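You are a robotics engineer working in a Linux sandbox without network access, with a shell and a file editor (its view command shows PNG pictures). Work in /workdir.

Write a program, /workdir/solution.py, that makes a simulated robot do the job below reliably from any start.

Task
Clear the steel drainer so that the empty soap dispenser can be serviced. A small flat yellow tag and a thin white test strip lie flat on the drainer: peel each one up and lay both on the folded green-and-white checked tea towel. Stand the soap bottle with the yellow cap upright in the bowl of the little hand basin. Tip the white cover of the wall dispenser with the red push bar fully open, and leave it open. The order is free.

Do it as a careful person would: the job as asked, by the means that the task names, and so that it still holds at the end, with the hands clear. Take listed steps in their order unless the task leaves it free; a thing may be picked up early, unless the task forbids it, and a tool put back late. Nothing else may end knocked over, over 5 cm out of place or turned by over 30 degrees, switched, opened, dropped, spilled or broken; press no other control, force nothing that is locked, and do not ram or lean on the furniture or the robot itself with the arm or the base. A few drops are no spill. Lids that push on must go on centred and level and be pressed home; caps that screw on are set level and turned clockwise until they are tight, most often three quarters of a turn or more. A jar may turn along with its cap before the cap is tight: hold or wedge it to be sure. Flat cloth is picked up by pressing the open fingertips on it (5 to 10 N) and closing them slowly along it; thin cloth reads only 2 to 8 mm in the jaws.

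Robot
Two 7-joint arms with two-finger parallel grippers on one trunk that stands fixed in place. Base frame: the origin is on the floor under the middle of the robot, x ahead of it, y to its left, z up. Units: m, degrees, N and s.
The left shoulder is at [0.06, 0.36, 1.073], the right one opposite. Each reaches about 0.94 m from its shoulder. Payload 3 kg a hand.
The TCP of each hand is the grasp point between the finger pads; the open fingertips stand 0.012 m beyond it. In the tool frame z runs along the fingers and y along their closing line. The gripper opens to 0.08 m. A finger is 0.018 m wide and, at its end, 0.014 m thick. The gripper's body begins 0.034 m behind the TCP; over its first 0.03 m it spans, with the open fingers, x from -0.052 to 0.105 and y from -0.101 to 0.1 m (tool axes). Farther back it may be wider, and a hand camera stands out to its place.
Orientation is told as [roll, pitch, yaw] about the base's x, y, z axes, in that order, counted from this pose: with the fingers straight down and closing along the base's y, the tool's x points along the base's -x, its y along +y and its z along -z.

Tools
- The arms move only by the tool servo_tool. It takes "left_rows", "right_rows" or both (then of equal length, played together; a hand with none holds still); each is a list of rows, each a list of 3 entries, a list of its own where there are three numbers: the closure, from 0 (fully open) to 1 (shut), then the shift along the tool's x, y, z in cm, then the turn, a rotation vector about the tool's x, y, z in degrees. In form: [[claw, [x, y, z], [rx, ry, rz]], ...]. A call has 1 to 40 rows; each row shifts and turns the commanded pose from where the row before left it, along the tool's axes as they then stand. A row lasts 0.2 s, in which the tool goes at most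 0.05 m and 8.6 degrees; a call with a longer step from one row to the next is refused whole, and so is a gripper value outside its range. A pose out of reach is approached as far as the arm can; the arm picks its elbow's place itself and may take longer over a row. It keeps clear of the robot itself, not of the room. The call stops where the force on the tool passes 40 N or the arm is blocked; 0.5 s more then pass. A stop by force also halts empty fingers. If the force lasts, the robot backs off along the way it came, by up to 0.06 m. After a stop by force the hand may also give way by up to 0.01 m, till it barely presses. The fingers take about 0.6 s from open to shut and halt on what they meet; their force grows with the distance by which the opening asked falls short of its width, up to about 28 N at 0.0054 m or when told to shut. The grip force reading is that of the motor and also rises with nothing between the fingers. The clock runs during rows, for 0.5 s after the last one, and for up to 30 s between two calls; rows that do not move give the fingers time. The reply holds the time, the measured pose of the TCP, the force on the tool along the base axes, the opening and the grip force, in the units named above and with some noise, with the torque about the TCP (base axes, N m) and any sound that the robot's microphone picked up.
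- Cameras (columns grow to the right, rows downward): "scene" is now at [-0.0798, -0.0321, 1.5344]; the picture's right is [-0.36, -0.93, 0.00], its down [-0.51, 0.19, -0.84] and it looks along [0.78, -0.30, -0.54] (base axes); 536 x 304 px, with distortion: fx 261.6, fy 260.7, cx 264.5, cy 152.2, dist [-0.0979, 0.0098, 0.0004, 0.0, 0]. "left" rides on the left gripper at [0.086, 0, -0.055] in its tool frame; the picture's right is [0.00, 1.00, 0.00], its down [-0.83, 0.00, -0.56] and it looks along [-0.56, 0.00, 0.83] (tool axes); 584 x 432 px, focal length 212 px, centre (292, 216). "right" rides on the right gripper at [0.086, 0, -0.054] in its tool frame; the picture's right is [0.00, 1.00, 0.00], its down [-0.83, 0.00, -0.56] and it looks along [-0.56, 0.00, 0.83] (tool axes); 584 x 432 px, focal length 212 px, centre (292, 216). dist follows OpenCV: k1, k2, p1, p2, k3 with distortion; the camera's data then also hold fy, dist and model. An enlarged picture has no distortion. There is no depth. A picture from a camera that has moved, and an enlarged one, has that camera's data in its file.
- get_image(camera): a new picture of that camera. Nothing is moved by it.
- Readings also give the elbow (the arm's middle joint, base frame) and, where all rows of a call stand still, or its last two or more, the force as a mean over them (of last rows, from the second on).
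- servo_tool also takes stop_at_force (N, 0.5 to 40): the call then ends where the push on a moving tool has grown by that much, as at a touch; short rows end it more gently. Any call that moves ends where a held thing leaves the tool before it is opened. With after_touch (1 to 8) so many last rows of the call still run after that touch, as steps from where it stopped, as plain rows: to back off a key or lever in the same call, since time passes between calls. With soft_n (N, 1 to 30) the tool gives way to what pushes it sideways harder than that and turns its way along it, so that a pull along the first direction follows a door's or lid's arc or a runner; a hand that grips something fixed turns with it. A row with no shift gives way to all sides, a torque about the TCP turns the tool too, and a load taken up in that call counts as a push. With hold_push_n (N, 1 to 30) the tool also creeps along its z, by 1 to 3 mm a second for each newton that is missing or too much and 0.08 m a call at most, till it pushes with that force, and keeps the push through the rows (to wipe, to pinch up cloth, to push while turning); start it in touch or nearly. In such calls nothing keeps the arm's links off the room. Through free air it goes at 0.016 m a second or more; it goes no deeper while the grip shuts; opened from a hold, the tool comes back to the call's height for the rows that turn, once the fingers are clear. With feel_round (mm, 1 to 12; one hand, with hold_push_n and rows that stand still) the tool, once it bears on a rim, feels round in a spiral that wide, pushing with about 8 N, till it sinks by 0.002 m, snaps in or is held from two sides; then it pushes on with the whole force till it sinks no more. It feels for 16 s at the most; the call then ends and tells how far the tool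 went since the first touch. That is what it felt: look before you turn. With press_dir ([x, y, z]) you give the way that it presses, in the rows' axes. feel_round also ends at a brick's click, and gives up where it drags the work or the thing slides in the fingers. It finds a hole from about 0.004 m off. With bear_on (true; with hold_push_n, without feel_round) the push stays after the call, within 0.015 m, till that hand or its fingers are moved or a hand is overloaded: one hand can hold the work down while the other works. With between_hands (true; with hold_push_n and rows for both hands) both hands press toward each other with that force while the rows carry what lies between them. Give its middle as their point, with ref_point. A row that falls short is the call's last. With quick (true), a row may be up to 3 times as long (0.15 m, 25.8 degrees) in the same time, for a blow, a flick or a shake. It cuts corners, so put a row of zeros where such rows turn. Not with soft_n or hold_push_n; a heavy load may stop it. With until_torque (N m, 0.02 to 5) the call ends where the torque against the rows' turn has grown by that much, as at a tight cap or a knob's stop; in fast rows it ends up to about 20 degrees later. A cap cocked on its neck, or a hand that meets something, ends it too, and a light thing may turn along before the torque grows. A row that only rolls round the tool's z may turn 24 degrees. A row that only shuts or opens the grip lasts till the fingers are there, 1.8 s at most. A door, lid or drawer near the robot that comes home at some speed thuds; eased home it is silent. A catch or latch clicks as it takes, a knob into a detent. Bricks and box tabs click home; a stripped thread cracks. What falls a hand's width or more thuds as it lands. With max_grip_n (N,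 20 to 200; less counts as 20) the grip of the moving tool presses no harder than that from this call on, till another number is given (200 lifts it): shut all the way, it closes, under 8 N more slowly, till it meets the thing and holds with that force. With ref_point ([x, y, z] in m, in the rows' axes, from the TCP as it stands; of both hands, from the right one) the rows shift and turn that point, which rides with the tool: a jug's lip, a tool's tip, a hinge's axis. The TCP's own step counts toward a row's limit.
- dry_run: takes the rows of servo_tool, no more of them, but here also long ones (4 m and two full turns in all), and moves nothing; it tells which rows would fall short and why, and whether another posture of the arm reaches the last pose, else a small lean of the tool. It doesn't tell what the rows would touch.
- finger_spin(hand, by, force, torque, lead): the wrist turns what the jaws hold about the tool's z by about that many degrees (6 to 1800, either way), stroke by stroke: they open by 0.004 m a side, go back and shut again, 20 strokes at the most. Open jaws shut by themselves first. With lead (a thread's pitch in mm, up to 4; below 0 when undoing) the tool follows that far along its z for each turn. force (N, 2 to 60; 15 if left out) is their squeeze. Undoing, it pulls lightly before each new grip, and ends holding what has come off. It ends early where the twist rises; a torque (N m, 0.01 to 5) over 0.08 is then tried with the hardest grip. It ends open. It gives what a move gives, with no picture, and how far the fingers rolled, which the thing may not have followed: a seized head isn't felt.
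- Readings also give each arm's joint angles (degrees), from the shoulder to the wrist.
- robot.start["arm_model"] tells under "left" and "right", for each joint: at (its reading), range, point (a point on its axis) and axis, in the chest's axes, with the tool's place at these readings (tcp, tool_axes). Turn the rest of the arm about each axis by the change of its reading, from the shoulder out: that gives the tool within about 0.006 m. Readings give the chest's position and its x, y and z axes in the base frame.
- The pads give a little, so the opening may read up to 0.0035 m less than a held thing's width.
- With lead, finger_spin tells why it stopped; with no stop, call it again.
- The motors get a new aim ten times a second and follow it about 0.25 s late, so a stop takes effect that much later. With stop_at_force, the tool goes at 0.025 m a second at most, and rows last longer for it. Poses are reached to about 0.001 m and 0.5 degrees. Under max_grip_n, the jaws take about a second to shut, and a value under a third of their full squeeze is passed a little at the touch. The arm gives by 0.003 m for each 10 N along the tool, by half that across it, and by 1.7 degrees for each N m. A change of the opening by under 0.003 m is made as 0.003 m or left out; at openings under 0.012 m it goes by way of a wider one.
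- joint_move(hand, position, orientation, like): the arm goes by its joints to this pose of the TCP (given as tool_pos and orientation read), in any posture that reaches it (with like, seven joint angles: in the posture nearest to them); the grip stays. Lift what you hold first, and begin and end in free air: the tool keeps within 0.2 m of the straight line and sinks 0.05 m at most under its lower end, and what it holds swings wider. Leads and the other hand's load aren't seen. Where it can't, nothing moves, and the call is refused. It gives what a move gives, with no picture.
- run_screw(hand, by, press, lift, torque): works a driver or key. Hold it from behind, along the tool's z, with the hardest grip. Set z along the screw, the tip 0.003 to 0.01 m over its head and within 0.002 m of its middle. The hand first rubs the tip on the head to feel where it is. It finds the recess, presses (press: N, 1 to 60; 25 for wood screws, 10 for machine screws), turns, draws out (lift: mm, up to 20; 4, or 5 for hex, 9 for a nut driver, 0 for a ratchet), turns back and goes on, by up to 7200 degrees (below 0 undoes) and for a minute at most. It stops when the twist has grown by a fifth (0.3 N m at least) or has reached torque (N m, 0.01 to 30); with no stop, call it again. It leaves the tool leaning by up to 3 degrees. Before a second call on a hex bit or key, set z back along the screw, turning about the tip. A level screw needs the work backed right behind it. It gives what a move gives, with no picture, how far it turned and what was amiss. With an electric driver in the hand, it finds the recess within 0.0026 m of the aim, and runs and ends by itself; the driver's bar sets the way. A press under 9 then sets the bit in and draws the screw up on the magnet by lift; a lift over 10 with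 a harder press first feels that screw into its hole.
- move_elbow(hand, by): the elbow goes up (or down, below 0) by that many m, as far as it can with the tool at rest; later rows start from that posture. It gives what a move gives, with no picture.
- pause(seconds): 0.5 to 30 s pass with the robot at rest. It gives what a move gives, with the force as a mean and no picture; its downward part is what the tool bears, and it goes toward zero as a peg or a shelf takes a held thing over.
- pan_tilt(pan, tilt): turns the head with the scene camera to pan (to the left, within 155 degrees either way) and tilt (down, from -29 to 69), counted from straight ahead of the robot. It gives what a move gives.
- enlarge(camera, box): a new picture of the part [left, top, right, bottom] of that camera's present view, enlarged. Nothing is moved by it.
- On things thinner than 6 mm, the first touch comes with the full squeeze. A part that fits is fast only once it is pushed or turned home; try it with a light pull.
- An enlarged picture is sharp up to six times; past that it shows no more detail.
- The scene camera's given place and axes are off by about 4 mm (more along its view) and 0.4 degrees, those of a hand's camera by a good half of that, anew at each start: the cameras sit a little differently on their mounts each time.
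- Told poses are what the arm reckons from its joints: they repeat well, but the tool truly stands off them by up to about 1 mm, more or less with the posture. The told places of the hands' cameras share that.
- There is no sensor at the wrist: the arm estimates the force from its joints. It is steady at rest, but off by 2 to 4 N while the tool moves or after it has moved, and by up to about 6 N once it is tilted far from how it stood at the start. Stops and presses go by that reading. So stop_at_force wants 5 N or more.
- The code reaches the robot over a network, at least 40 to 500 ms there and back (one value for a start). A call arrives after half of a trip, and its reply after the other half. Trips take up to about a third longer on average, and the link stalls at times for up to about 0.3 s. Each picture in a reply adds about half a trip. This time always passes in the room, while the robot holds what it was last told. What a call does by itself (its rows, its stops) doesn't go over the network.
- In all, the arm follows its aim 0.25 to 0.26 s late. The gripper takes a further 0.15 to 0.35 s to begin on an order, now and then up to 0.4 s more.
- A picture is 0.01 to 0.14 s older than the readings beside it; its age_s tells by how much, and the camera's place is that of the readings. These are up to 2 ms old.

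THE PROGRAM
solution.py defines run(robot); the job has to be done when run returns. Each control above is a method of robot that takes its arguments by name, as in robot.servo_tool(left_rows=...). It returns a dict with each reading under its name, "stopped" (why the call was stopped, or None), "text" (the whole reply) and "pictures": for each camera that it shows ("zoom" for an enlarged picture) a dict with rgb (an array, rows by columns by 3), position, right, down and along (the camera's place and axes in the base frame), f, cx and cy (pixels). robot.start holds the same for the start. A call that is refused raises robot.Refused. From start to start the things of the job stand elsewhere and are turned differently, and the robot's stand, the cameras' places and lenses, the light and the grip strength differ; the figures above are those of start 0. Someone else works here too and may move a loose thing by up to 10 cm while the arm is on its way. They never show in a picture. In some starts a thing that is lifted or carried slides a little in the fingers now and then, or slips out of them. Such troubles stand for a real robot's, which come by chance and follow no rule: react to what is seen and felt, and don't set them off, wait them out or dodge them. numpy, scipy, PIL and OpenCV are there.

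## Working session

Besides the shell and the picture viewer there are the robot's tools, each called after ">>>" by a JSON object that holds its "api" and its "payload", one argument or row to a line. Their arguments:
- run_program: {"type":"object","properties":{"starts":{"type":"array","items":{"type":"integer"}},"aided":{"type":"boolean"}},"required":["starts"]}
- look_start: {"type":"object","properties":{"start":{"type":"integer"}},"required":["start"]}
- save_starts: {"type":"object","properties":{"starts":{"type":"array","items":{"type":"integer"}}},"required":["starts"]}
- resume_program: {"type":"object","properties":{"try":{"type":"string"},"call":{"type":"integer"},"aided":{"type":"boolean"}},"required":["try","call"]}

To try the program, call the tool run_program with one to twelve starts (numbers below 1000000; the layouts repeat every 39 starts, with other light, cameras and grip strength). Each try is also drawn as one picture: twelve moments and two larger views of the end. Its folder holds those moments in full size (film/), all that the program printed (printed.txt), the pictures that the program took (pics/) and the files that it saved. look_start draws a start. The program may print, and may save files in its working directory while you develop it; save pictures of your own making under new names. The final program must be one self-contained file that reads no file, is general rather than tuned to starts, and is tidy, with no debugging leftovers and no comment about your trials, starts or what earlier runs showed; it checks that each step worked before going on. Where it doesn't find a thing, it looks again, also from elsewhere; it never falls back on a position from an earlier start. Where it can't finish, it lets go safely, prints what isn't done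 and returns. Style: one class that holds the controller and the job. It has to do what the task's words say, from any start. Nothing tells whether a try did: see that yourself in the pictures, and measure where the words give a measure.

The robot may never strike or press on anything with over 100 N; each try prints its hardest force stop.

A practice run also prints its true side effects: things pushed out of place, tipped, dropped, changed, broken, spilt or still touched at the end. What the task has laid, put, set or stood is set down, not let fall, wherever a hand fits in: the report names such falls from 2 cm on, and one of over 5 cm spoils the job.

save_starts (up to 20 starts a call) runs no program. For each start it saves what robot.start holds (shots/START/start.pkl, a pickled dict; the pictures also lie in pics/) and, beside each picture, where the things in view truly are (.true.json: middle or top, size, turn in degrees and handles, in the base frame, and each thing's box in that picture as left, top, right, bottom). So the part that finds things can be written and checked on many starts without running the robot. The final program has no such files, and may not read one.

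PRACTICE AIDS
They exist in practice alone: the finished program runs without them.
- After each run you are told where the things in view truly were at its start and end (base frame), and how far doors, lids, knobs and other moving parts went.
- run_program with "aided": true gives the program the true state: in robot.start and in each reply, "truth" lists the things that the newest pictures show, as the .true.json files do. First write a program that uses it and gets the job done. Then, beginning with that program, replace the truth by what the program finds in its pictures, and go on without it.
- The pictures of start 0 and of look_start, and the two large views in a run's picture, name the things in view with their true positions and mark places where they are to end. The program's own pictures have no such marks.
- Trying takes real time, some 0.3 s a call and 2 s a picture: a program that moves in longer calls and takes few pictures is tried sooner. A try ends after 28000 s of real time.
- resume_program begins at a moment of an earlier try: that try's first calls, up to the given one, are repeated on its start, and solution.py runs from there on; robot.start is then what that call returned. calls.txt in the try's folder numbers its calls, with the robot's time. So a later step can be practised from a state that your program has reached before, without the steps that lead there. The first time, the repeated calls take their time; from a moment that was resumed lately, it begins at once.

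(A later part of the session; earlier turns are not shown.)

```bash
cd /workdir/dev; ls -la; wc -l p*.py; cat p1_head.py
```

```text
total 176
drwxr-xr-x 2 agent agent  4096 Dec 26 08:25 .
drwxr-xr-x 8 agent agent  4096 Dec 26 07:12 ..
-rw-r--r-- 1 agent agent  2878 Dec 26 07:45 aided.py
-rw-r--r-- 1 agent agent  1668 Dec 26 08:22 barshape.py
-rw-r--r-- 1 agent agent   323 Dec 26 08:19 cache.py
-rw-r--r-- 1 agent agent  1600 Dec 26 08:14 calib.py
-rw-r--r-- 1 agent agent  1931 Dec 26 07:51 data.py
-rw-r--r-- 1 agent agent  1830 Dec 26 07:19 devtools.py
-rw-r--r-- 1 agent agent   400 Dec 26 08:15 draw.py
-rw-r--r-- 1 agent agent  1298 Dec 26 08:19 evalhand.py
-rw-r--r-- 1 agent agent  1007 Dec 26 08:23 evalroom.py
-rw-r--r-- 1 agent agent  2151 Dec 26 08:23 evalroom2.py
-rw-r--r-- 1 agent agent  1733 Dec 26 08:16 evalscene.py
-rw-r--r-- 1 agent agent  2974 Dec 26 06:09 geo.py
-rw-r--r-- 1 agent agent  3311 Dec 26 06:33 kin.py
-rw-r--r-- 1 agent agent  2764 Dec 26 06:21 lib0.py
-rw-r--r-- 1 agent agent   619 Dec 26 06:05 m.py
-rw-r--r-- 1 agent agent   419 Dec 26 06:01 mont.py
-rw-r--r-- 1 agent agent   433 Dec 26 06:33 ov.py
-rw-r--r-- 1 agent agent  9332 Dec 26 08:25 p1_head.py
-rw-r--r-- 1 agent agent  9884 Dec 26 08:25 p1b_vision.py
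-rw-r--r-- 1 agent agent 15586 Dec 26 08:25 p2_motion.py
-rw-r--r-- 1 agent agent 12684 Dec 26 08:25 p3_see.py
-rw-r--r-- 1 agent agent  1496 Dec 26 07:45 p3a_cam.py
-rw-r--r-- 1 agent agent 17337 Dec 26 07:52 p4_job.py
-rw-r--r-- 1 agent agent  2675 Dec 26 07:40 plancheck.py
-rw-r--r-- 1 agent agent  1008 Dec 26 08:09 rect.py
-rw-r--r-- 1 agent agent   986 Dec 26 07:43 restcheck.py
-rw-r--r-- 1 agent agent   963 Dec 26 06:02 truth.py
-rw-r--r-- 1 agent agent  1045 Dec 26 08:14 vis.py
  195 p1_head.py
  182 p1b_vision.py
  297 p2_motion.py
  227 p3_see.py
   25 p3a_cam.py
  326 p4_job.py
   47 plancheck.py
 1299 total
"""Clears the drainer, stands the soap bottle in the hand basin and opens the soap dispenser.

All places are in a room frame that is fitted to the pictures: its origin is on the floor under
the hinge of the soap dispenser, x points into the wall, y to the left along it and z up.
"""
from collections import Counter, namedtuple
from itertools import product

import cv2
import numpy as np
from scipy.optimize import least_squares
from scipy.spatial.transform import Rotation

HANDS = ("left", "right")
UP = np.array([0.0, 0.0, 1.0])
FINGERS_DOWN = np.diag([-1.0, 1.0, -1.0])

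# ---- the arm (the left one is the mirror image of the right one)
SHOULDER = np.array([0.06, -0.36, 1.073])
UPPER_ARM = np.array([0.0825, 0.0, 0.316])
FOREARM = np.array([-0.0825, 0.0, 0.384])
WRIST_TO_TCP = np.array([-0.088, 0.0, 0.207])
Q_MIN = np.radians([-164, -99, -164, 6, -164, -33, -209])
Q_MAX = np.radians([164, 99, 164, 174, 164, 179, 119])
READY = (-15, -15, 0, 100, 0, 95, -30)      # a posture from which the work is near
TIP = 0.012                 # the fingertips stand this far beyond the TCP
FINGER_HALF_WIDTH = 0.009
FINGER_THICKNESS = 0.014
FULL_GAP = 0.08
# what a hand's camera sees of its gripper, in the tool frame: a shut finger, the palm, the back of an open pad
FINGER = np.array([(x, y, z) for x in (-0.011, 0.011)
                   for y, z in ((0, 0.011), (0.015, 0.011), (0, -0.01), (0.008, -0.036), (0.034, -0.036))])
PALM = np.array(list(product((-0.05, 0.021), (-0.15, 0.15), (-0.034, -0.06))))
PAD_EDGE = np.array([(0.01, 0.0488, 0.011), (0.01, 0.0485, -0.006), (-0.008, 0.048, -0.006)])
# balls that cover the arm: link, x, y, z in the link's frame, radius; the fingers come last
BALLS = np.array([
    (1, 0, 0.06, 0, 0.075), (1, 0, -0.06, 0, 0.075), (1, 0, 0, 0.12, 0.062), (1, 0, 0, 0.18, 0.06),
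    (2, 0, 0, 0.23, 0.062), (2, 0.04, 0.03, 0.28, 0.06),
    (3, 0, 0.055, 0, 0.065), (3, 0, -0.055, 0, 0.065), (3, -0.045, -0.03, 0.05, 0.06),
    (3, -0.0825, 0, 0.1, 0.06), (4, 0, 0, -0.22, 0.06), (4, 0, 0.04, -0.175, 0.055),
    (4, 0, 0.075, -0.13, 0.04), (4, 0, 0.085, -0.085, 0.04), (4, 0, 0.085, -0.045, 0.04),
    (4, 0, 0.07, 0, 0.06), (5, 0, 0, 0, 0.055), (5, -0.045, 0, 0, 0.055),
    (5, -0.088, 0, -0.025, 0.055), (5, -0.088, 0, 0.02, 0.052), (6, 0, 0, -0.13, 0.05),
    *[(6, 0, y, -0.122, 0.03) for y in (-0.05, 0.05)],
    *[(6, 0, y, -0.105, 0.025) for y in (-0.08, 0.08)],
    *[(6, 0, y, -0.086, 0.03) for y in (-0.075, -0.038, 0, 0.038, 0.075)],
    *[(6, 0, y, -0.055, 0.023) for y in (-0.082, -0.055, -0.027, 0, 0.027, 0.055, 0.082)],
    (6, -0.036, 0, -0.085, 0.024), (6, 0.05, 0, -0.085, 0.012), (6, 0.086, 0, -0.058, 0.024),
    *[(6, 0, y, -0.008, 0.022) for y in (-0.045, 0, 0.045)]])
FINGER_BALLS = 3
SHOULDER_BALLS = 2
UPPER_ARM_BALLS = 6
FIRST_WRIST_BALL = 15
# balls that cover the head and its mast, in the base frame
MAST = np.array([(-0.12, 0, z, 0.04) for z in np.arange(0.8, 1.5, 0.07)] + [(-0.11, 0, 1.55, 0.12)])

# ---- the fixed furniture, as boxes: x from, x to, y from, y to, z from, z to
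DRAINER_Z = 0.912
FURNITURE = {
    "wall": (0.012, 0.5, -2, 3, 0, 3),
    "sink unit": (-0.69, 0.1, 0.158, 2.5, 0, DRAINER_Z),
    "front rim": (-0.69, -0.673, 0.158, 2.5, 0.8, 0.924),
    "side rim": (-0.69, 0.1, 0.158, 0.178, 0.8, 0.924),
    "sink tap": (-0.3, 0.1, 1.1, 1.35, 0.9, 1.3),
    "basin": (-0.295, 0.1, -0.275, 0.148, 0.5, 0.914),
    "basin tap": (-0.1, 0.1, 0.05, 0.135, 0.9, 1.045),
    "spout": (-0.155, -0.07, 0.0, 0.08, 0.99, 1.055),
    "sanitiser bottle": (-0.072, 0.1, -0.195, -0.095, 0.9, 1.07),
    "soap dispenser": (-0.107, 0.1, -0.065, 0.065, 1.152, 1.42),
    "sanitiser dispenser": (-0.107, 0.1, -0.243, -0.113, 1.152, 1.42),
    "plaster box": (-0.09, 0.1, 0.135, 0.23, 1.275, 1.515),
    "wall cupboard": (-0.37, 0.1, 0.235, 2.5, 1.5, 2.5),
    "paper dispenser": (-0.25, 0.1, -0.16, 0.11, 1.6, 2.1),
    "first aid box": (-0.2, 0.1, -1.0, -0.4, 1.55, 2.1),
    "cabinet": (-0.468, 0.1, -1.5, -0.273, 0, 1.243),
    "cabinet handles": (-0.51, -0.4, -1.0, -0.5, 0, 1.14),
}
OPEN_COVER = (-0.275, 0.1, -0.065, 0.065, 1.152, 1.53)
DRAINER = (-0.673, -0.012, 0.178, 0.8)      # inside its rims: x from, x to, y from, y to
BASIN = (-0.26, -0.093, -0.25, 0.09)
BASIN_FLOOR = np.array([-0.169, -0.079, 0.78])
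BASIN_APPROACH = ((-0.25, 0.13), (-0.235, -0.04))       # round the spout
HINGE = np.array([0.0, 0.0, 1.398])
BAR_EDGE = np.array([-0.088, 0.0, 1.153])   # the red bar's lower back edge, by which the cover is lifted
BAR = np.array([(x, side * y, z) for side in (-1, 1) for x, y, z in (       # the red bar's corners
    (-0.0985, 0.047, 1.203), (-0.09, 0.0466, 1.2034), (-0.092, 0.048, 1.171), (-0.106, 0.047, 1.168),
    (-0.091, 0.027, 1.1556), (-0.11, 0.0275, 1.154))])
TO_BLUE_BAR = np.array([0.0, -0.178, 0.0])
FULLY_OPEN = np.radians(85)

# ---- the loose things: length, width, height
SIZES = {"towel": (0.152, 0.152, 0.017), "bottle": (0.081, 0.055, 0.144),
         "tag": (0.07, 0.04, 0.002), "strip": (0.16, 0.01, 0.004)}
CAP_WIDTH, CAP_HEIGHT = 0.028, 0.017
STRIP_PAD = 0.022           # the length of its orange end
CHECK = 0.034               # from one green stripe of the towel to the next; there are five each way
FLAT = ("tag", "strip")
# how each is sought: the height and thickness of what is seen of it (of the bottle, its cap), the turn
# after which it looks the same, the steps of the search in turn and in place, and the least score
Look = namedtuple("Look", "height thickness period swing step sure")
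LOOKS = {"towel": Look(0.008, 0, 90, 5, 0.003, 0.47), "bottle": Look(0.1355, CAP_HEIGHT, 1, 1, 0.002, 0.66),
         "tag": Look(0.001, 0.002, 180, 10, 0.0025, 0.6), "strip": Look(0.002, 0.004, 360, 4, 0.002, 0.71)}
HIDDEN = 0.4                # what a clue counts for where it is out of sight
TOWEL_Z = DRAINER_Z + SIZES["towel"][2]
CARRY = 0.035               # how high things are carried
LEANS = np.radians([0, -15, 15, -28, -40])
STEPS = {"bottle": "stand the soap bottle in the basin", "tag": "lay the tag on the towel",
         "strip": "lay the test strip on the towel", "cover": "tip the dispenser's cover open"}
TRIES = 6

Clue = namedtuple("Clue", "shade contrast reverse weight inner outer")
Thing = namedtuple("Thing", "at yaw")       # the middle of its underside, the way of its long side


class Trouble(Exception):
    """A step did not go as planned."""


def unit(v):
    v = np.asarray(v, float)
    return v / np.linalg.norm(v, axis=-1, keepdims=True)


def turn(axis, angle):
    """Rotation matrices about the x (0), y (1) or z (2) axis."""
    i, j = (axis + 1) % 3, (axis + 2) % 3
    R = np.zeros(np.shape(angle) + (3, 3))
    R[..., axis, axis] = 1
    R[..., i, i] = R[..., j, j] = np.cos(angle)
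    R[..., j, i] = np.sin(angle)
    R[..., i, j] = -R[..., j, i]
    return R


def heading(angle):
    return np.stack([np.cos(angle), np.sin(angle), 0.0 * angle], -1)


def wrap(angle, period=2 * np.pi):
    return (angle + period / 2) % period - period / 2


def downward(yaw, lean=0.0):
    """Tool axes with level closing line; the fingers lean towards yaw, away from the camera."""
    return turn(2, yaw) @ turn(1, -lean) @ FINGERS_DOWN


def between(start, end, count):
    """So many poses from start (left out) to end, on the straight way."""
    (p0, R0), (p1, R1) = start, end
    share = np.arange(1, count + 1)[:, None] / count
    swing = Rotation.from_matrix(R0.T @ R1).as_rotvec()
    return p0 + share * (p1 - p0), R0 @ Rotation.from_rotvec(share * swing).as_matrix()


def steps(start, end, length, angle):
    """The number of steps of at most this length and angle from one pose to another."""
    swing = np.arccos(np.clip((np.trace(start[1].T @ end[1]) - 1) / 2, -1, 1))
    return max(1, int(np.ceil(max(np.linalg.norm(end[0] - start[0]) / length, swing / angle))))



def tips_below(lean):
    """How far the lowest edge of leaning fingers is under the TCP."""
    return TIP * np.cos(lean) + FINGER_HALF_WIDTH * abs(np.sin(lean))


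def raised(pose, height, back=0.0):
    """The pose moved up, and back along the fingers."""
    return pose[0] + height * UP - back * pose[1][:, 2], pose[1]


def carried(pose, start, end):
    """The pose moved along with a thing that goes from start to end."""
    R = turn(2, end.yaw - start.yaw)
    return end.at + R @ (pose[0] - start.at), R @ pose[1]


def outline(thing, length, width):
    """Points round a level rectangle; thing.at may hold many places."""
    edge = [(u, v, 0) for u in np.linspace(-1, 1, 9) for v in (-1, 0, 1) if abs(u) == 1 or v]
    return thing.at[..., None, :] + (np.array(edge) * [length / 2, width / 2, 0]) @ turn(2, thing.yaw).T


def outside(points, thing, length, width):
    """How far points are outside a level rectangle; below zero they are inside."""
    over = np.abs((points - thing.at) @ turn(2, thing.yaw))[..., :2] - [length / 2, width / 2]
    return np.linalg.norm(np.maximum(over, 0), axis=-1) + np.minimum(over.max(-1), 0)


def fingerprints(thing, gap):
    """Points round the two fingertips that stand on either side of a thing."""
    aside = (gap + FINGER_THICKNESS) / 2 * heading(thing.yaw + np.pi / 2)
    return np.concatenate([outline(Thing(thing.at + side * aside, thing.yaw), 2 * FINGER_HALF_WIDTH, FINGER_THICKNESS)
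                           for side in (-1, 1)], -2)
```

```bash
cd /workdir/dev; cat p1b_vision.py
```

```text
# ---------------------------------------------------------------------- finding things in pictures

def project(view, points):
    local = (points - view["position"]) @ view["axes"]
    return view["f"] * local[..., :2] / np.maximum(local[..., 2:], 1e-3) + [view["cx"], view["cy"]]


def sights(view, pixels):
    """The lines of sight through pixels."""
    flat = (np.asarray(pixels, float) - [view["cx"], view["cy"]]) / view["f"]
    return unit(np.concatenate([flat, np.ones_like(flat[..., :1])], -1) @ view["axes"].T)


def shades(rgb):
    """Measures of colour whose contrasts depend on neither the exposure nor the colour cast."""
    r, g, b = np.log(np.moveaxis(rgb, -1, 0) + np.float32(10))
    return {"yellow": (r + g) / 2 - b, "green": g - r, "white": b, "red": r - g - abs(g - b), "blue": b - r}


def edge(shade, contrast, weight, start, end, count, margin, reverse=0.0):
    """A clue across a straight edge that has the thing to its left."""
    points = np.linspace(start, end, 2 * count + 1)[1::2]
    out = margin * unit([end[1] - start[1], start[0] - end[0]])
    return Clue(shade, contrast, reverse, weight, points - out, points + out)


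def clues(name, margin):
    """What a thing looks like from above, probed so far to either side of its edges."""
    if name == "bottle":
        rim = heading(np.radians(np.arange(24) * 15 - 37.5))[:, :2].reshape(4, 6, 2)
        return [Clue("yellow", 0.35, 0, 0.25, arc * (CAP_WIDTH / 2 - margin), arc * (CAP_WIDTH / 2 + margin)) for arc in rim]
    if name == "towel":
        spots, cells = (np.array(list(product(np.arange(-last, last + 1), repeat=2))) * CHECK for last in (2, 1.5))
        ways = CHECK / 2 * np.array([(1, 0), (0, 1), (-1, 0), (0, -1)])
        return ([Clue("green", 0.1, 0, 0.375, spots, spots + np.where(spots > 0, -way, way)) for way in ways[:2]]
                + [Clue("white", 0.09, 0, 0.0625, cells, cells + way) for way in ways])
    x, y = np.array(SIZES[name][:2]) / 2
    if name == "tag":
        corners = [(x, -y), (x, y), (-x, y), (-x, -y), (x, -y)]
        return [edge("yellow", 0.45, 0.25, a, b, 5, margin) for a, b in zip(corners, corners[1:])]
    pad, half = x - STRIP_PAD, -STRIP_PAD / 2
    tip = [(pad, -y), (x, -y), (x, y), (pad, y), (pad, -y)]
    shaft = [(pad, y), (half, y), (-x, y), (-x, -y), (half, -y), (pad, -y)]
    return ([edge("yellow", 0.2, 0.1, a, b, 2, margin) for a, b in zip(tip, tip[1:])]
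            + [edge("white", 0.1, 0.12, a, b, count, margin, 0.7) for a, b, count in zip(shaft, shaft[1:], (6, 6, 2, 6, 6))])


def match(view, name, around, radius, yaws, step):
    """How well a thing fits the picture at the places of a level grid: scores, best yaws, places."""
    height, thickness = LOOKS[name].height, LOOKS[name].thickness
    count, border = int(radius / step), int((SIZES[name][0] * 0.6 + SIZES[name][1] * 0.2 + 0.02) / step)
    ticks = np.arange(-count - border, count + border + 1) * step
    grid = np.stack(np.broadcast_arrays(ticks[:, None], ticks, height), -1) + around
    sight = around + height * UP - view["position"]
    rgb = cv2.GaussianBlur(view["rgb"], (0, 0), 0.3 + 0.4 * step * view["f"] / np.linalg.norm(sight))
    pixels = project(view, grid).astype(np.float32)
    top = cv2.remap(rgb.astype(np.float32), pixels, None, cv2.INTER_LINEAR)
    maps = shades(top)
    maps["green"] = cv2.dilate(maps["green"], np.ones((3, 3)))              # the towel's check is wavy,
    maps["green"][(maps["yellow"] > 0.9) | (top[..., 0] > 240)] = np.nan    # and the tag or glare may hide it
    for values in maps.values():
        values[cv2.remap(view["free"], pixels, None, cv2.INTER_NEAREST) == 0] = np.nan
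    skew = thickness / 2 * sight[:2] / sight[2]

    def window(values, offset):
        i, j = border + np.clip(np.round(offset / step).astype(int), -border, border)
        return values[i:i + 2 * count + 1, j:j + 2 * count + 1]

    scores = np.zeros((len(yaws), 2 * count + 1, 2 * count + 1), np.float32)
    for score, yaw in zip(scores, yaws):
        R = turn(2, yaw)[:2, :2]
        for clue in clues(name, 1.6 * step):
            total, hidden = np.float32(0), np.float32(0)
            for inner, outer in zip(clue.inner @ R.T, clue.outer @ R.T):
                grown = skew * np.sign((outer - inner) @ skew)
                seen = np.tanh((window(maps[clue.shade], inner + grown) - window(maps[clue.shade], outer + grown)) / clue.contrast)
                total, hidden = total + np.where(np.isnan(seen), 0, seen), hidden + np.isnan(seen)
            total = np.maximum(total, -clue.reverse * total) + HIDDEN * hidden
            score += clue.weight * np.log(np.maximum(total / len(clue.inner), 0.05))
    return np.exp(scores.max(0)), yaws[scores.argmax(0)], window(grid, np.zeros(2)) - height * UP


def candidates(view, name, around, radius):
    """The likeliest places of a thing near a point, each with its score, best first."""
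    look = LOOKS[name]
    score, yaw, at = match(view, name, around, radius, np.radians(np.arange(0, look.period, look.swing)), look.step)
    peaks = np.argwhere(score == cv2.dilate(score, np.ones((11, 11))))
    peaks = peaks[np.argsort(-score[tuple(peaks.T)])[:8]]
    return [(score[i, j], Thing(at[i, j], yaw[i, j])) for i, j in peaks]


def sharpen(view, name, thing):
    """The exact place of a thing that was roughly found."""
    look = LOOKS[name]
    yaws = thing.yaw + np.radians(look.swing) * np.linspace(-1, 1, 11)
    score, yaw, at = match(view, name, thing.at, 2.5 * look.step, yaws, look.step / 3)
    best = np.unravel_index(score.argmax(), score.shape)
    return Thing(at[best], yaw[best])


def mount_error(view, pose):
    """Where a hand's camera truly is, against its told place, by the edges of its open fingers' pads."""
    edges = np.concatenate([np.linspace(a, b, 11)[2:-2] for a, b in zip(PAD_EDGE, PAD_EDGE[1:])])
    bright = cv2.GaussianBlur(shades(view["rgb"])["white"], (0, 0), 0.8)
    best = np.zeros(3)
    for reach in (0.012, 0.0015):
        offsets = best + np.array(list(product(np.linspace(-reach, reach, 21), repeat=3)))
        score = 0
        for side in (-1, 1):
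            points = pose[0] + (edges * [1, side, 1] - offsets[:, None]) @ pose[1].T
            pixels = project(view, points).astype(np.float32)
            finger, pad = (cv2.remap(bright, pixels + np.float32([aside, 0]), None, cv2.INTER_LINEAR)
                           for aside in (2 * side, -2 * side))
            score += np.tanh((finger - pad) / 0.6).mean(-1) / 2
        best = offsets[score.argmax()]
    return best, score.max()


def patches(view, colour):
    """The outlines of the red or the blue patches in a picture, largest first."""
    rgb = cv2.GaussianBlur(view["rgb"].astype(np.float32), (0, 0), 0.7)
    excess = rgb @ np.float32([1, -1, 0] if colour == "red" else [-1, 0, 1])
    _, labels, stats, _ = cv2.connectedComponentsWithStats(np.uint8(shades(rgb)[colour] > 0.4))
    found = []
    for k in 1 + np.argsort(-stats[1:, cv2.CC_STAT_AREA])[:6]:
        if stats[k, cv2.CC_STAT_AREA] > 40:
            near = cv2.dilate(np.uint8(labels == k), np.ones((5, 5))) > 0
            inside = near & (excess > np.percentile(excess[labels == k], 30) / 2)
            found.append(max(cv2.findContours(np.uint8(inside), cv2.RETR_EXTERNAL, cv2.CHAIN_APPROX_SIMPLE)[0],
                             key=cv2.contourArea)[:, 0].astype(float))
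    return found


def misfit(view, corners, patch):
    """By how many pixels the silhouette of a solid stands out over a patch, all round."""
    ways = heading(np.radians(np.arange(0, 360, 15)))[:, :2].T
    return (project(view, corners) @ ways).max(0) - (patch @ ways).max(0) - 0.3


def matching(view, colour, corners):
    """The patch of this colour, if there is one, that has the size of a solid and lies about where it does."""
    size = np.ptp(project(view, corners), axis=0).max()
    misses = [(misfit(view, corners, patch) / size, patch) for patch in patches(view, colour)]
    return [patch for miss, patch in misses
            if np.abs(miss).max() < 0.5 and np.abs(miss + np.roll(miss, len(miss) // 2)).max() < 0.2][:1]


def red_bar(angle):
    return HINGE + (BAR - HINGE) @ turn(1, angle).T


def bar_pair(view):
    """Where the red and the blue push bar are, if both are in the picture: the room's origin and yaw."""
    def place(patch):
        sight = sights(view, (patch.min(0) + patch.max(0)) / 2)
        return view["position"] + sight * (BAR[:, 2].mean() - view["position"][2]) / sight[2]

    best, least = None, 0.08
    for red, blue in product(patches(view, "red"), patches(view, "blue")):
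        apart = place(red) - place(blue)
        yaw = np.arctan2(-apart[0], apart[1])
        origin = (place(red) - turn(2, yaw) @ BAR.mean(0)) * [1, 1, 0]
        miss = max(np.abs(misfit(view, origin + bar @ turn(2, yaw).T, patch)).mean() / np.ptp(patch, axis=0).max()
                   for bar, patch in ((BAR, red), (BAR + TO_BLUE_BAR, blue)))
        if miss < least:
            best, least = (origin, yaw), miss
    return best


def squareness(view):
    """The small turn (a rotation vector) from the frame's axes to the straight edges in a picture."""
    lines = cv2.createLineSegmentDetector().detect(cv2.cvtColor(view["rgb"], cv2.COLOR_RGB2GRAY))[0].reshape(-1, 2, 2)
    lengths = np.linalg.norm(lines[:, 0] - lines[:, 1], axis=-1)
    ends, lengths = sights(view, lines[lengths > 12]), lengths[lengths > 12]
    normals, slack = unit(np.cross(ends[:, 0], ends[:, 1])), 0.003 + 0.4 / lengths

    def misses(swing):
        return np.abs(normals @ Rotation.from_rotvec(swing).as_matrix()).min(-1) / slack

    start = min((yaw * UP for yaw in np.linspace(-0.2, 0.2, 81)), key=lambda swing: np.log1p(misses(swing) ** 2).sum())
    return least_squares(lambda swing: np.append(misses(swing), swing[:2] / 0.007), start, loss="cauchy", x_scale=0.01).x
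```

```bash
cd /workdir/dev; cat p2_motion.py
```

```text
class Job:
    def __init__(self, robot):
        self.robot = robot
        self.state = robot.start
        self.random = np.random.default_rng(0)
        self.gap = {hand: FULL_GAP for hand in HANDS}
        self.boxes = dict(FURNITURE)
        self.rest = {hand: self.joints(hand) for hand in HANDS}
        self.busy = set(HANDS)      # the arms that are not at rest
        self.eye = robot.start["pictures"]["scene"]["position"]
        self.mounts = {camera: np.zeros(3) for camera in ("scene", *HANDS)}     # how far off the cameras sit
        self.things = {}
        self.cover = 0.0            # how far the cover is open
        self.cramped = set()        # flat things that the fingers did not get down beside
        self.origin, self.axes = np.zeros(3), np.eye(3)     # the room frame in the base frame

    # ------------------------------------------------------------------ readings

    def call(self, control, **arguments):
        reply = getattr(self.robot, control)(**arguments)
        if "left_tool_pos" in reply:
            self.state = reply
        return reply

    def in_room(self, point):
        return (np.asarray(point) - self.origin) @ self.axes

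    def joints(self, hand):
        return np.radians(self.state[hand + "_joint angles"])

    def pose(self, hand):
        R = Rotation.from_euler("xyz", self.state[hand + "_orientation"], degrees=True).as_matrix()
        return self.in_room(self.state[hand + "_tool_pos"]), self.axes.T @ R @ FINGERS_DOWN

    def opening(self, hand):
        return self.state[hand + "_finger_gap"]

    # ------------------------------------------------------------------ kinematics

    @staticmethod
    def side(hand):
        return -1 if hand == "left" else 1

    def shoulder(self, hand):
        return self.in_room(SHOULDER * [1, self.side(hand), 1])

    def links(self, hand, q):
        """Origins and axes of the seven links; the last one's are the tool's."""
        R, axes = self.axes.T, []
        for i in range(7):
            R = R @ (turn(1, q[..., i]) if i % 2 else turn(2, self.side(hand) * q[..., i]))
            axes.append(R)
        shoulder = np.broadcast_to(self.shoulder(hand), R.shape[:-1])
        elbow = shoulder + axes[2] @ UPPER_ARM
        wrist = elbow + axes[3] @ FOREARM
        tcp = wrist + axes[5] @ WRIST_TO_TCP
        return np.stack([shoulder] * 3 + [elbow, wrist, wrist, tcp], -2), np.stack(axes, -3)

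    def postures(self, hand, pose, count=16):
        """Up to so many sets of joint angles that put the tool at this pose."""
        side = self.side(hand)
        q7 = np.arange(Q_MIN[6], Q_MAX[6], np.radians(1.5))
        R6 = pose[1] @ turn(2, -side * q7)
        reach = pose[0] - R6 @ WRIST_TO_TCP - self.shoulder(hand)
        a, b = np.linalg.norm(UPPER_ARM), np.linalg.norm(FOREARM)
        straight = np.arctan2(UPPER_ARM[0], UPPER_ARM[2]) - np.arctan2(FOREARM[0], FOREARM[2])
        with np.errstate(invalid="ignore"):
            q4 = straight + np.arccos(((reach ** 2).sum(-1) - a * a - b * b) / (2 * a * b))
            from4, from6 = turn(1, -q4) @ UPPER_ARM + FOREARM, np.einsum("nij,ni->nj", R6, reach)
            twist = np.arcsin(-from6[:, 1] / from4[:, 0])
        found = []
        for q5 in (twist, wrap(np.pi - twist)):
            q6 = np.arctan2(from4[:, 0] * np.cos(q5), from4[:, 2]) - np.arctan2(from6[:, 0], from6[:, 2])
            q6 = wrap(q6 - np.pi / 2) + np.pi / 2
            R3 = self.axes @ R6 @ turn(1, -q6) @ turn(2, -q5) @ turn(1, -q4)
            for s in (1, -1):
                q1 = np.arctan2(s * R3[:, 1, 2], s * R3[:, 0, 2])
                q2 = s * np.arccos(np.clip(R3[:, 2, 2], -1, 1))
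                q3 = np.arctan2(s * R3[:, 2, 1], -s * R3[:, 2, 0])
                found.append(np.stack([side * q1, q2, side * q3, q4, side * q5, q6, q7], -1))
        q = np.concatenate(found)
        q = q[self.play(q) > np.radians(8)]
        if len(q) > count:
            along = np.cumsum(np.minimum(np.linalg.norm(np.diff(q, axis=0, prepend=q[:1]), axis=1), 0.5))
            q = q[np.unique(np.searchsorted(along, np.linspace(0, along[-1], count)))]
        return q

    @staticmethod
    def play(q):
        """How far the joints are from their ends, and the elbow from being straight."""
        ends = np.minimum(q - Q_MIN, Q_MAX - q).min(-1)
        return np.minimum(ends, q[..., 3] - np.radians(34))

    def follow(self, hand, q, p, R):
        """The joint angles that the servo goes to from q for a nearby pose, and by what it misses."""
        for _ in range(3):
            origins, axes = self.links(hand, q)
            spin = np.stack([axes[:, i, :, 1] if i % 2 else self.side(hand) * axes[:, i, :, 2]
                             for i in range(7)], 1)
            J = np.concatenate([np.cross(spin, origins[:, 6:] - origins), 0.3 * spin], -1)
            miss = np.concatenate([p - origins[:, 6], 0.15 * np.cross(axes[:, 6], R, axis=1).sum(-1)], -1)
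            soft = np.radians(25)
            relief = 0.15 * (np.maximum(Q_MIN + soft - q, 0) - np.maximum(q - Q_MAX + soft, 0))
            rest = miss - np.einsum("nji,nj->ni", J, relief)
            gain = np.linalg.solve(J.transpose(0, 2, 1) @ J + 2e-5 * np.eye(6), rest[..., None])
            q = q + np.clip(relief + (J @ gain)[..., 0], -0.3, 0.3)
        return q, np.linalg.norm(miss, axis=-1)

    def balls(self, hand, q):
        origins, axes = self.links(hand, q)
        link = BALLS[:, 0].astype(int)
        offsets = BALLS[:, 1:4] * [1, self.side(hand), 1]
        return origins[..., link, :] + (axes[..., link, :, :] @ offsets[..., None])[..., 0]

    def clearance(self, hand, q, at_work=False, ignore=()):
        """The least distance of the arm from the furniture and the rest of the robot.

        At work the fingers are meant to touch things, and the other arm stands at rest.
        """
        count = len(BALLS) - (FINGER_BALLS if at_work else 0)
        centres, radii = self.balls(hand, q)[:, :count].astype(np.float32), BALLS[:count, 4]
        least = np.full(len(q), np.inf)
        for name, box in self.boxes.items():
            if name not in ignore:
                low, high = np.float32(box[0::2]), np.float32(box[1::2])
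                out = centres - np.clip(centres, low, high)
                gaps = np.sqrt(np.einsum("nbi,nbi->nb", out, out)) - radii
                least = np.minimum(least, gaps[:, SHOULDER_BALLS:].min(-1))

        def apart(points, sizes, others, other_sizes):
            squares = ((points ** 2).sum(-1)[..., None] + (others ** 2).sum(-1)[..., None, :]
                       - 2 * points @ np.swapaxes(others, -1, -2))
            return (np.sqrt(np.abs(squares)) - sizes[:, None] - other_sizes).min((-1, -2))

        other = HANDS[hand == "left"]
        other_q = self.rest[other] if at_work else self.joints(other)
        body = np.vstack([self.balls(other, other_q), self.in_room(MAST[:, :3]),
                          self.shoulder(other) - 0.17 * UP])
        body_radii = np.concatenate([BALLS[:, 4], MAST[:, 3], [0.08]])
        own = np.concatenate([centres[:, :UPPER_ARM_BALLS], centres[:, :SHOULDER_BALLS].mean(1, keepdims=True) - 0.15 * UP], 1)
        own_radii = np.append(radii[:UPPER_ARM_BALLS], 0.075)
        wrist = slice(FIRST_WRIST_BALL, None)
        return np.minimum.reduce([least, apart(centres, radii, body, body_radii) - 0.03,
                                  apart(centres[:, wrist], radii[wrist], own, own_radii)])

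    # ------------------------------------------------------------------ planning

    def rehearse(self, hand, q, ways, ignore=()):
        """Least clearance and joint play of the arm along ways (lists of poses), one from each q."""
        distinct = {id(way): way for way in ways}
        index = np.array([list(distinct).index(id(way)) for way in ways])
        room, play = self.clearance(hand, q, True, ignore), self.play(q)
        q = q.copy()
        for leg in range(1, len(ways[0])):
            count = max(steps(way[leg - 1], way[leg], 0.035, 0.2) for way in distinct.values())
            poses = [between(way[leg - 1], way[leg], count) for way in distinct.values()]
            p, R = (np.array([pose[k] for pose in poses]) for k in (0, 1))
            for i in range(count):
                alive = np.flatnonzero((room > 0) & (play > 0))
                if not len(alive):
                    return room, play
                q[alive], miss = self.follow(hand, q[alive], p[index[alive], i], R[index[alive], i])
                room[alive] = np.minimum(room[alive], self.clearance(hand, q[alive], True, ignore))
                play[alive] = np.minimum(play[alive], np.where(miss < 0.001, self.play(q[alive]), -1))
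        return room, play

    def choose(self, options, ignore=(), from_here=False):
        """The best of the options (dicts with hand, way and cost) and the posture to begin it in."""
        best, best_cost = None, np.inf
        options = sorted(options, key=lambda option: option["cost"])
        options = [option for option in options if self.within_reach(option["hand"], option["way"])]
        for first in range(0, len(options), 24):
            if options[first]["cost"] > best_cost - 0.15:
                break
            for hand in HANDS:
                pairs = [(option, q) for option in options[first:first + 24] if option["hand"] == hand
                         for q in ([self.joints(hand)] if from_here else self.postures(hand, option["way"][0]))]
                if not pairs:
                    continue
                q = np.array([pair[1] for pair in pairs])
                room, play = self.rehearse(hand, q, [pair[0]["way"] for pair in pairs], ignore)
                cost = (np.array([pair[0]["cost"] for pair in pairs])
                        + 4 * np.clip(1 - room / 0.03, 0, 1) ** 2 + 0.5 * np.clip(1 - room / 0.08, 0, 1)
                        + 3 * np.clip(1 - play / np.radians(24), 0, 1) ** 2
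                        + 0.08 * np.linalg.norm(q - self.joints(hand), axis=1))
                cost[(room < 0.004) | (play < np.radians(5))] = np.inf
                k = np.argmin(cost)
                if cost[k] < best_cost:
                    best, best_cost = dict(pairs[k][0], q=q[k], room=room[k], play=play[k]), cost[k]
        return best

    def within_reach(self, hand, way):
        for p, R in way:
            flange = p - WRIST_TO_TCP[2] * R[:, 2] - self.shoulder(hand)
            along = flange @ R[:, 2]
            across = np.sqrt(max(flange @ flange - along ** 2, 0)) + WRIST_TO_TCP[0]
            if np.hypot(along, across) > 0.716:
                return False
        return True

    def route(self, hand, goal):
        """Postures that lead clear of everything from the present one to the goal."""
        start = self.joints(hand)
        ends = np.array([start, goal])
        end_room = self.clearance(hand, ends)

        def free(a, b):
            q = a + np.linspace(0, 1, 2 + int(np.abs(b - a).max() / 0.04))[:, None] * (b - a)
            near = end_room - 0.003 + 0.08 * np.linalg.norm(q[:, None] - ends, axis=-1)
            return (self.clearance(hand, q) >= np.minimum(near.min(-1), 0.045)).all()

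        def trace(tree, k):
            return [] if k is None else trace(tree, tree[k][1]) + [tree[k][0]]

        def extend(tree, target):
            k = int(np.argmin([np.linalg.norm(node[0] - target) for node in tree]))
            while True:
                distance = np.linalg.norm(target - tree[k][0])
                q = tree[k][0] + (target - tree[k][0]) * min(1, 0.6 / max(distance, 1e-9))
                if not free(tree[k][0], q):
                    return k, False
                tree.append((q, k))
                k = len(tree) - 1
                if distance <= 0.6:
                    return k, True

        trees, path = ([(start, None)], [(goal, None)]), [start, goal] if free(start, goal) else None
        for attempt in range(1500):
            if path:
                break
            grown, other = trees[attempt % 2], trees[1 - attempt % 2]
            target = start + self.random.random() * (goal - start) + self.random.normal(0, 0.3 + attempt / 300, 7)
            k, _ = extend(grown, np.clip(target, Q_MIN + [0.3, 0.3, 0.3, 0.7, 0.3, 0.3, 0.3], Q_MAX - 0.3))
            m, joined = extend(other, grown[k][0])
            if joined:
                path = trace(grown, k) + trace(other, m)[-2::-1]
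                path = path[::-1] if attempt % 2 else path
        if not path:
            raise Trouble(f"no free way for the {hand} arm")
        short, i = [start], 0
        while i < len(path) - 1:
            i = next((j for j in range(len(path) - 1, i + 1, -1) if free(path[i], path[j])), i + 1)
            short.append(path[i])
        return short

    # ------------------------------------------------------------------ moving

    def travel(self, hand, goal):
        """Goes by the joints to a posture, in legs so short that the arm keeps to the planned way."""
        for longest in np.radians([32, 24, 16, 16]):
            path = self.route(hand, goal)
            stops = [a + (b - a) * share for a, b in zip(path, path[1:])
                     for share in np.linspace(0, 1, 1 + int(np.ceil(np.abs(b - a).max() / longest)))[1:]]
            if all(self.leg(hand, q) for q in stops):
                return
        raise Trouble(f"the {hand} arm does not reach the planned posture")

    def leg(self, hand, q):
        origins, axes = self.links(hand, q)
        R = self.axes @ axes[6] @ FINGERS_DOWN
        angles = np.degrees([np.arctan2(R[2, 1], R[2, 2]), -np.arcsin(np.clip(R[2, 0], -1, 1)),
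                             np.arctan2(R[1, 0], R[0, 0])])
        try:
            reply = self.call("joint_move", hand=hand, position=(self.origin + self.axes @ origins[6]).tolist(),
                              orientation=angles.tolist(), like=np.degrees(q).tolist())
        except self.robot.Refused:
            return False
        if reply["stopped"]:
            raise Trouble(f"the {hand} arm was stopped: {reply['stopped']}")
        return np.linalg.norm(self.links(hand, self.joints(hand))[0] - origins, axis=1).max() < 0.035

    def servo(self, hand, way, length=0.03, angle=0.1, **options):
        """Moves the tool through the poses in straight lines; tells why it was stopped, if it was."""
        claw = float(np.clip(1 - self.gap[hand] / FULL_GAP, 0, 1))
        rows, last = [], self.pose(hand)
        for pose in way:
            for p, R in zip(*between(last, pose, steps(last, pose, length, angle))):
                swing = Rotation.from_matrix(last[1].T @ R).as_rotvec(degrees=True)
                rows.append([claw, (100 * (p - last[0]) @ last[1]).tolist(), swing.tolist()])
                last = p, R
        for first in range(0, len(rows), 40):
            stopped = self.call("servo_tool", **{hand + "_rows": rows[first:first + 40]}, **options)["stopped"]
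            if stopped:
                return stopped
        return None

    def glide(self, hand, way, length=0.03, angle=0.1):
        """Moves the tool through free air and checks that it got there."""
        stopped = self.servo(hand, way, length, angle)
        if stopped or steps(self.pose(hand), way[-1], 0.006, 0.06) > 1:
            raise Trouble(f"the {hand} hand fell short ({stopped or 'out of reach'})")

    def set_gap(self, hand, gap, **options):
        self.gap[hand] = gap
        claw = float(np.clip(1 - gap / FULL_GAP, 0, 1))
        self.call("servo_tool", **{hand + "_rows": [[claw, [0, 0, 0], [0, 0, 0]]] * 2}, **options)
```

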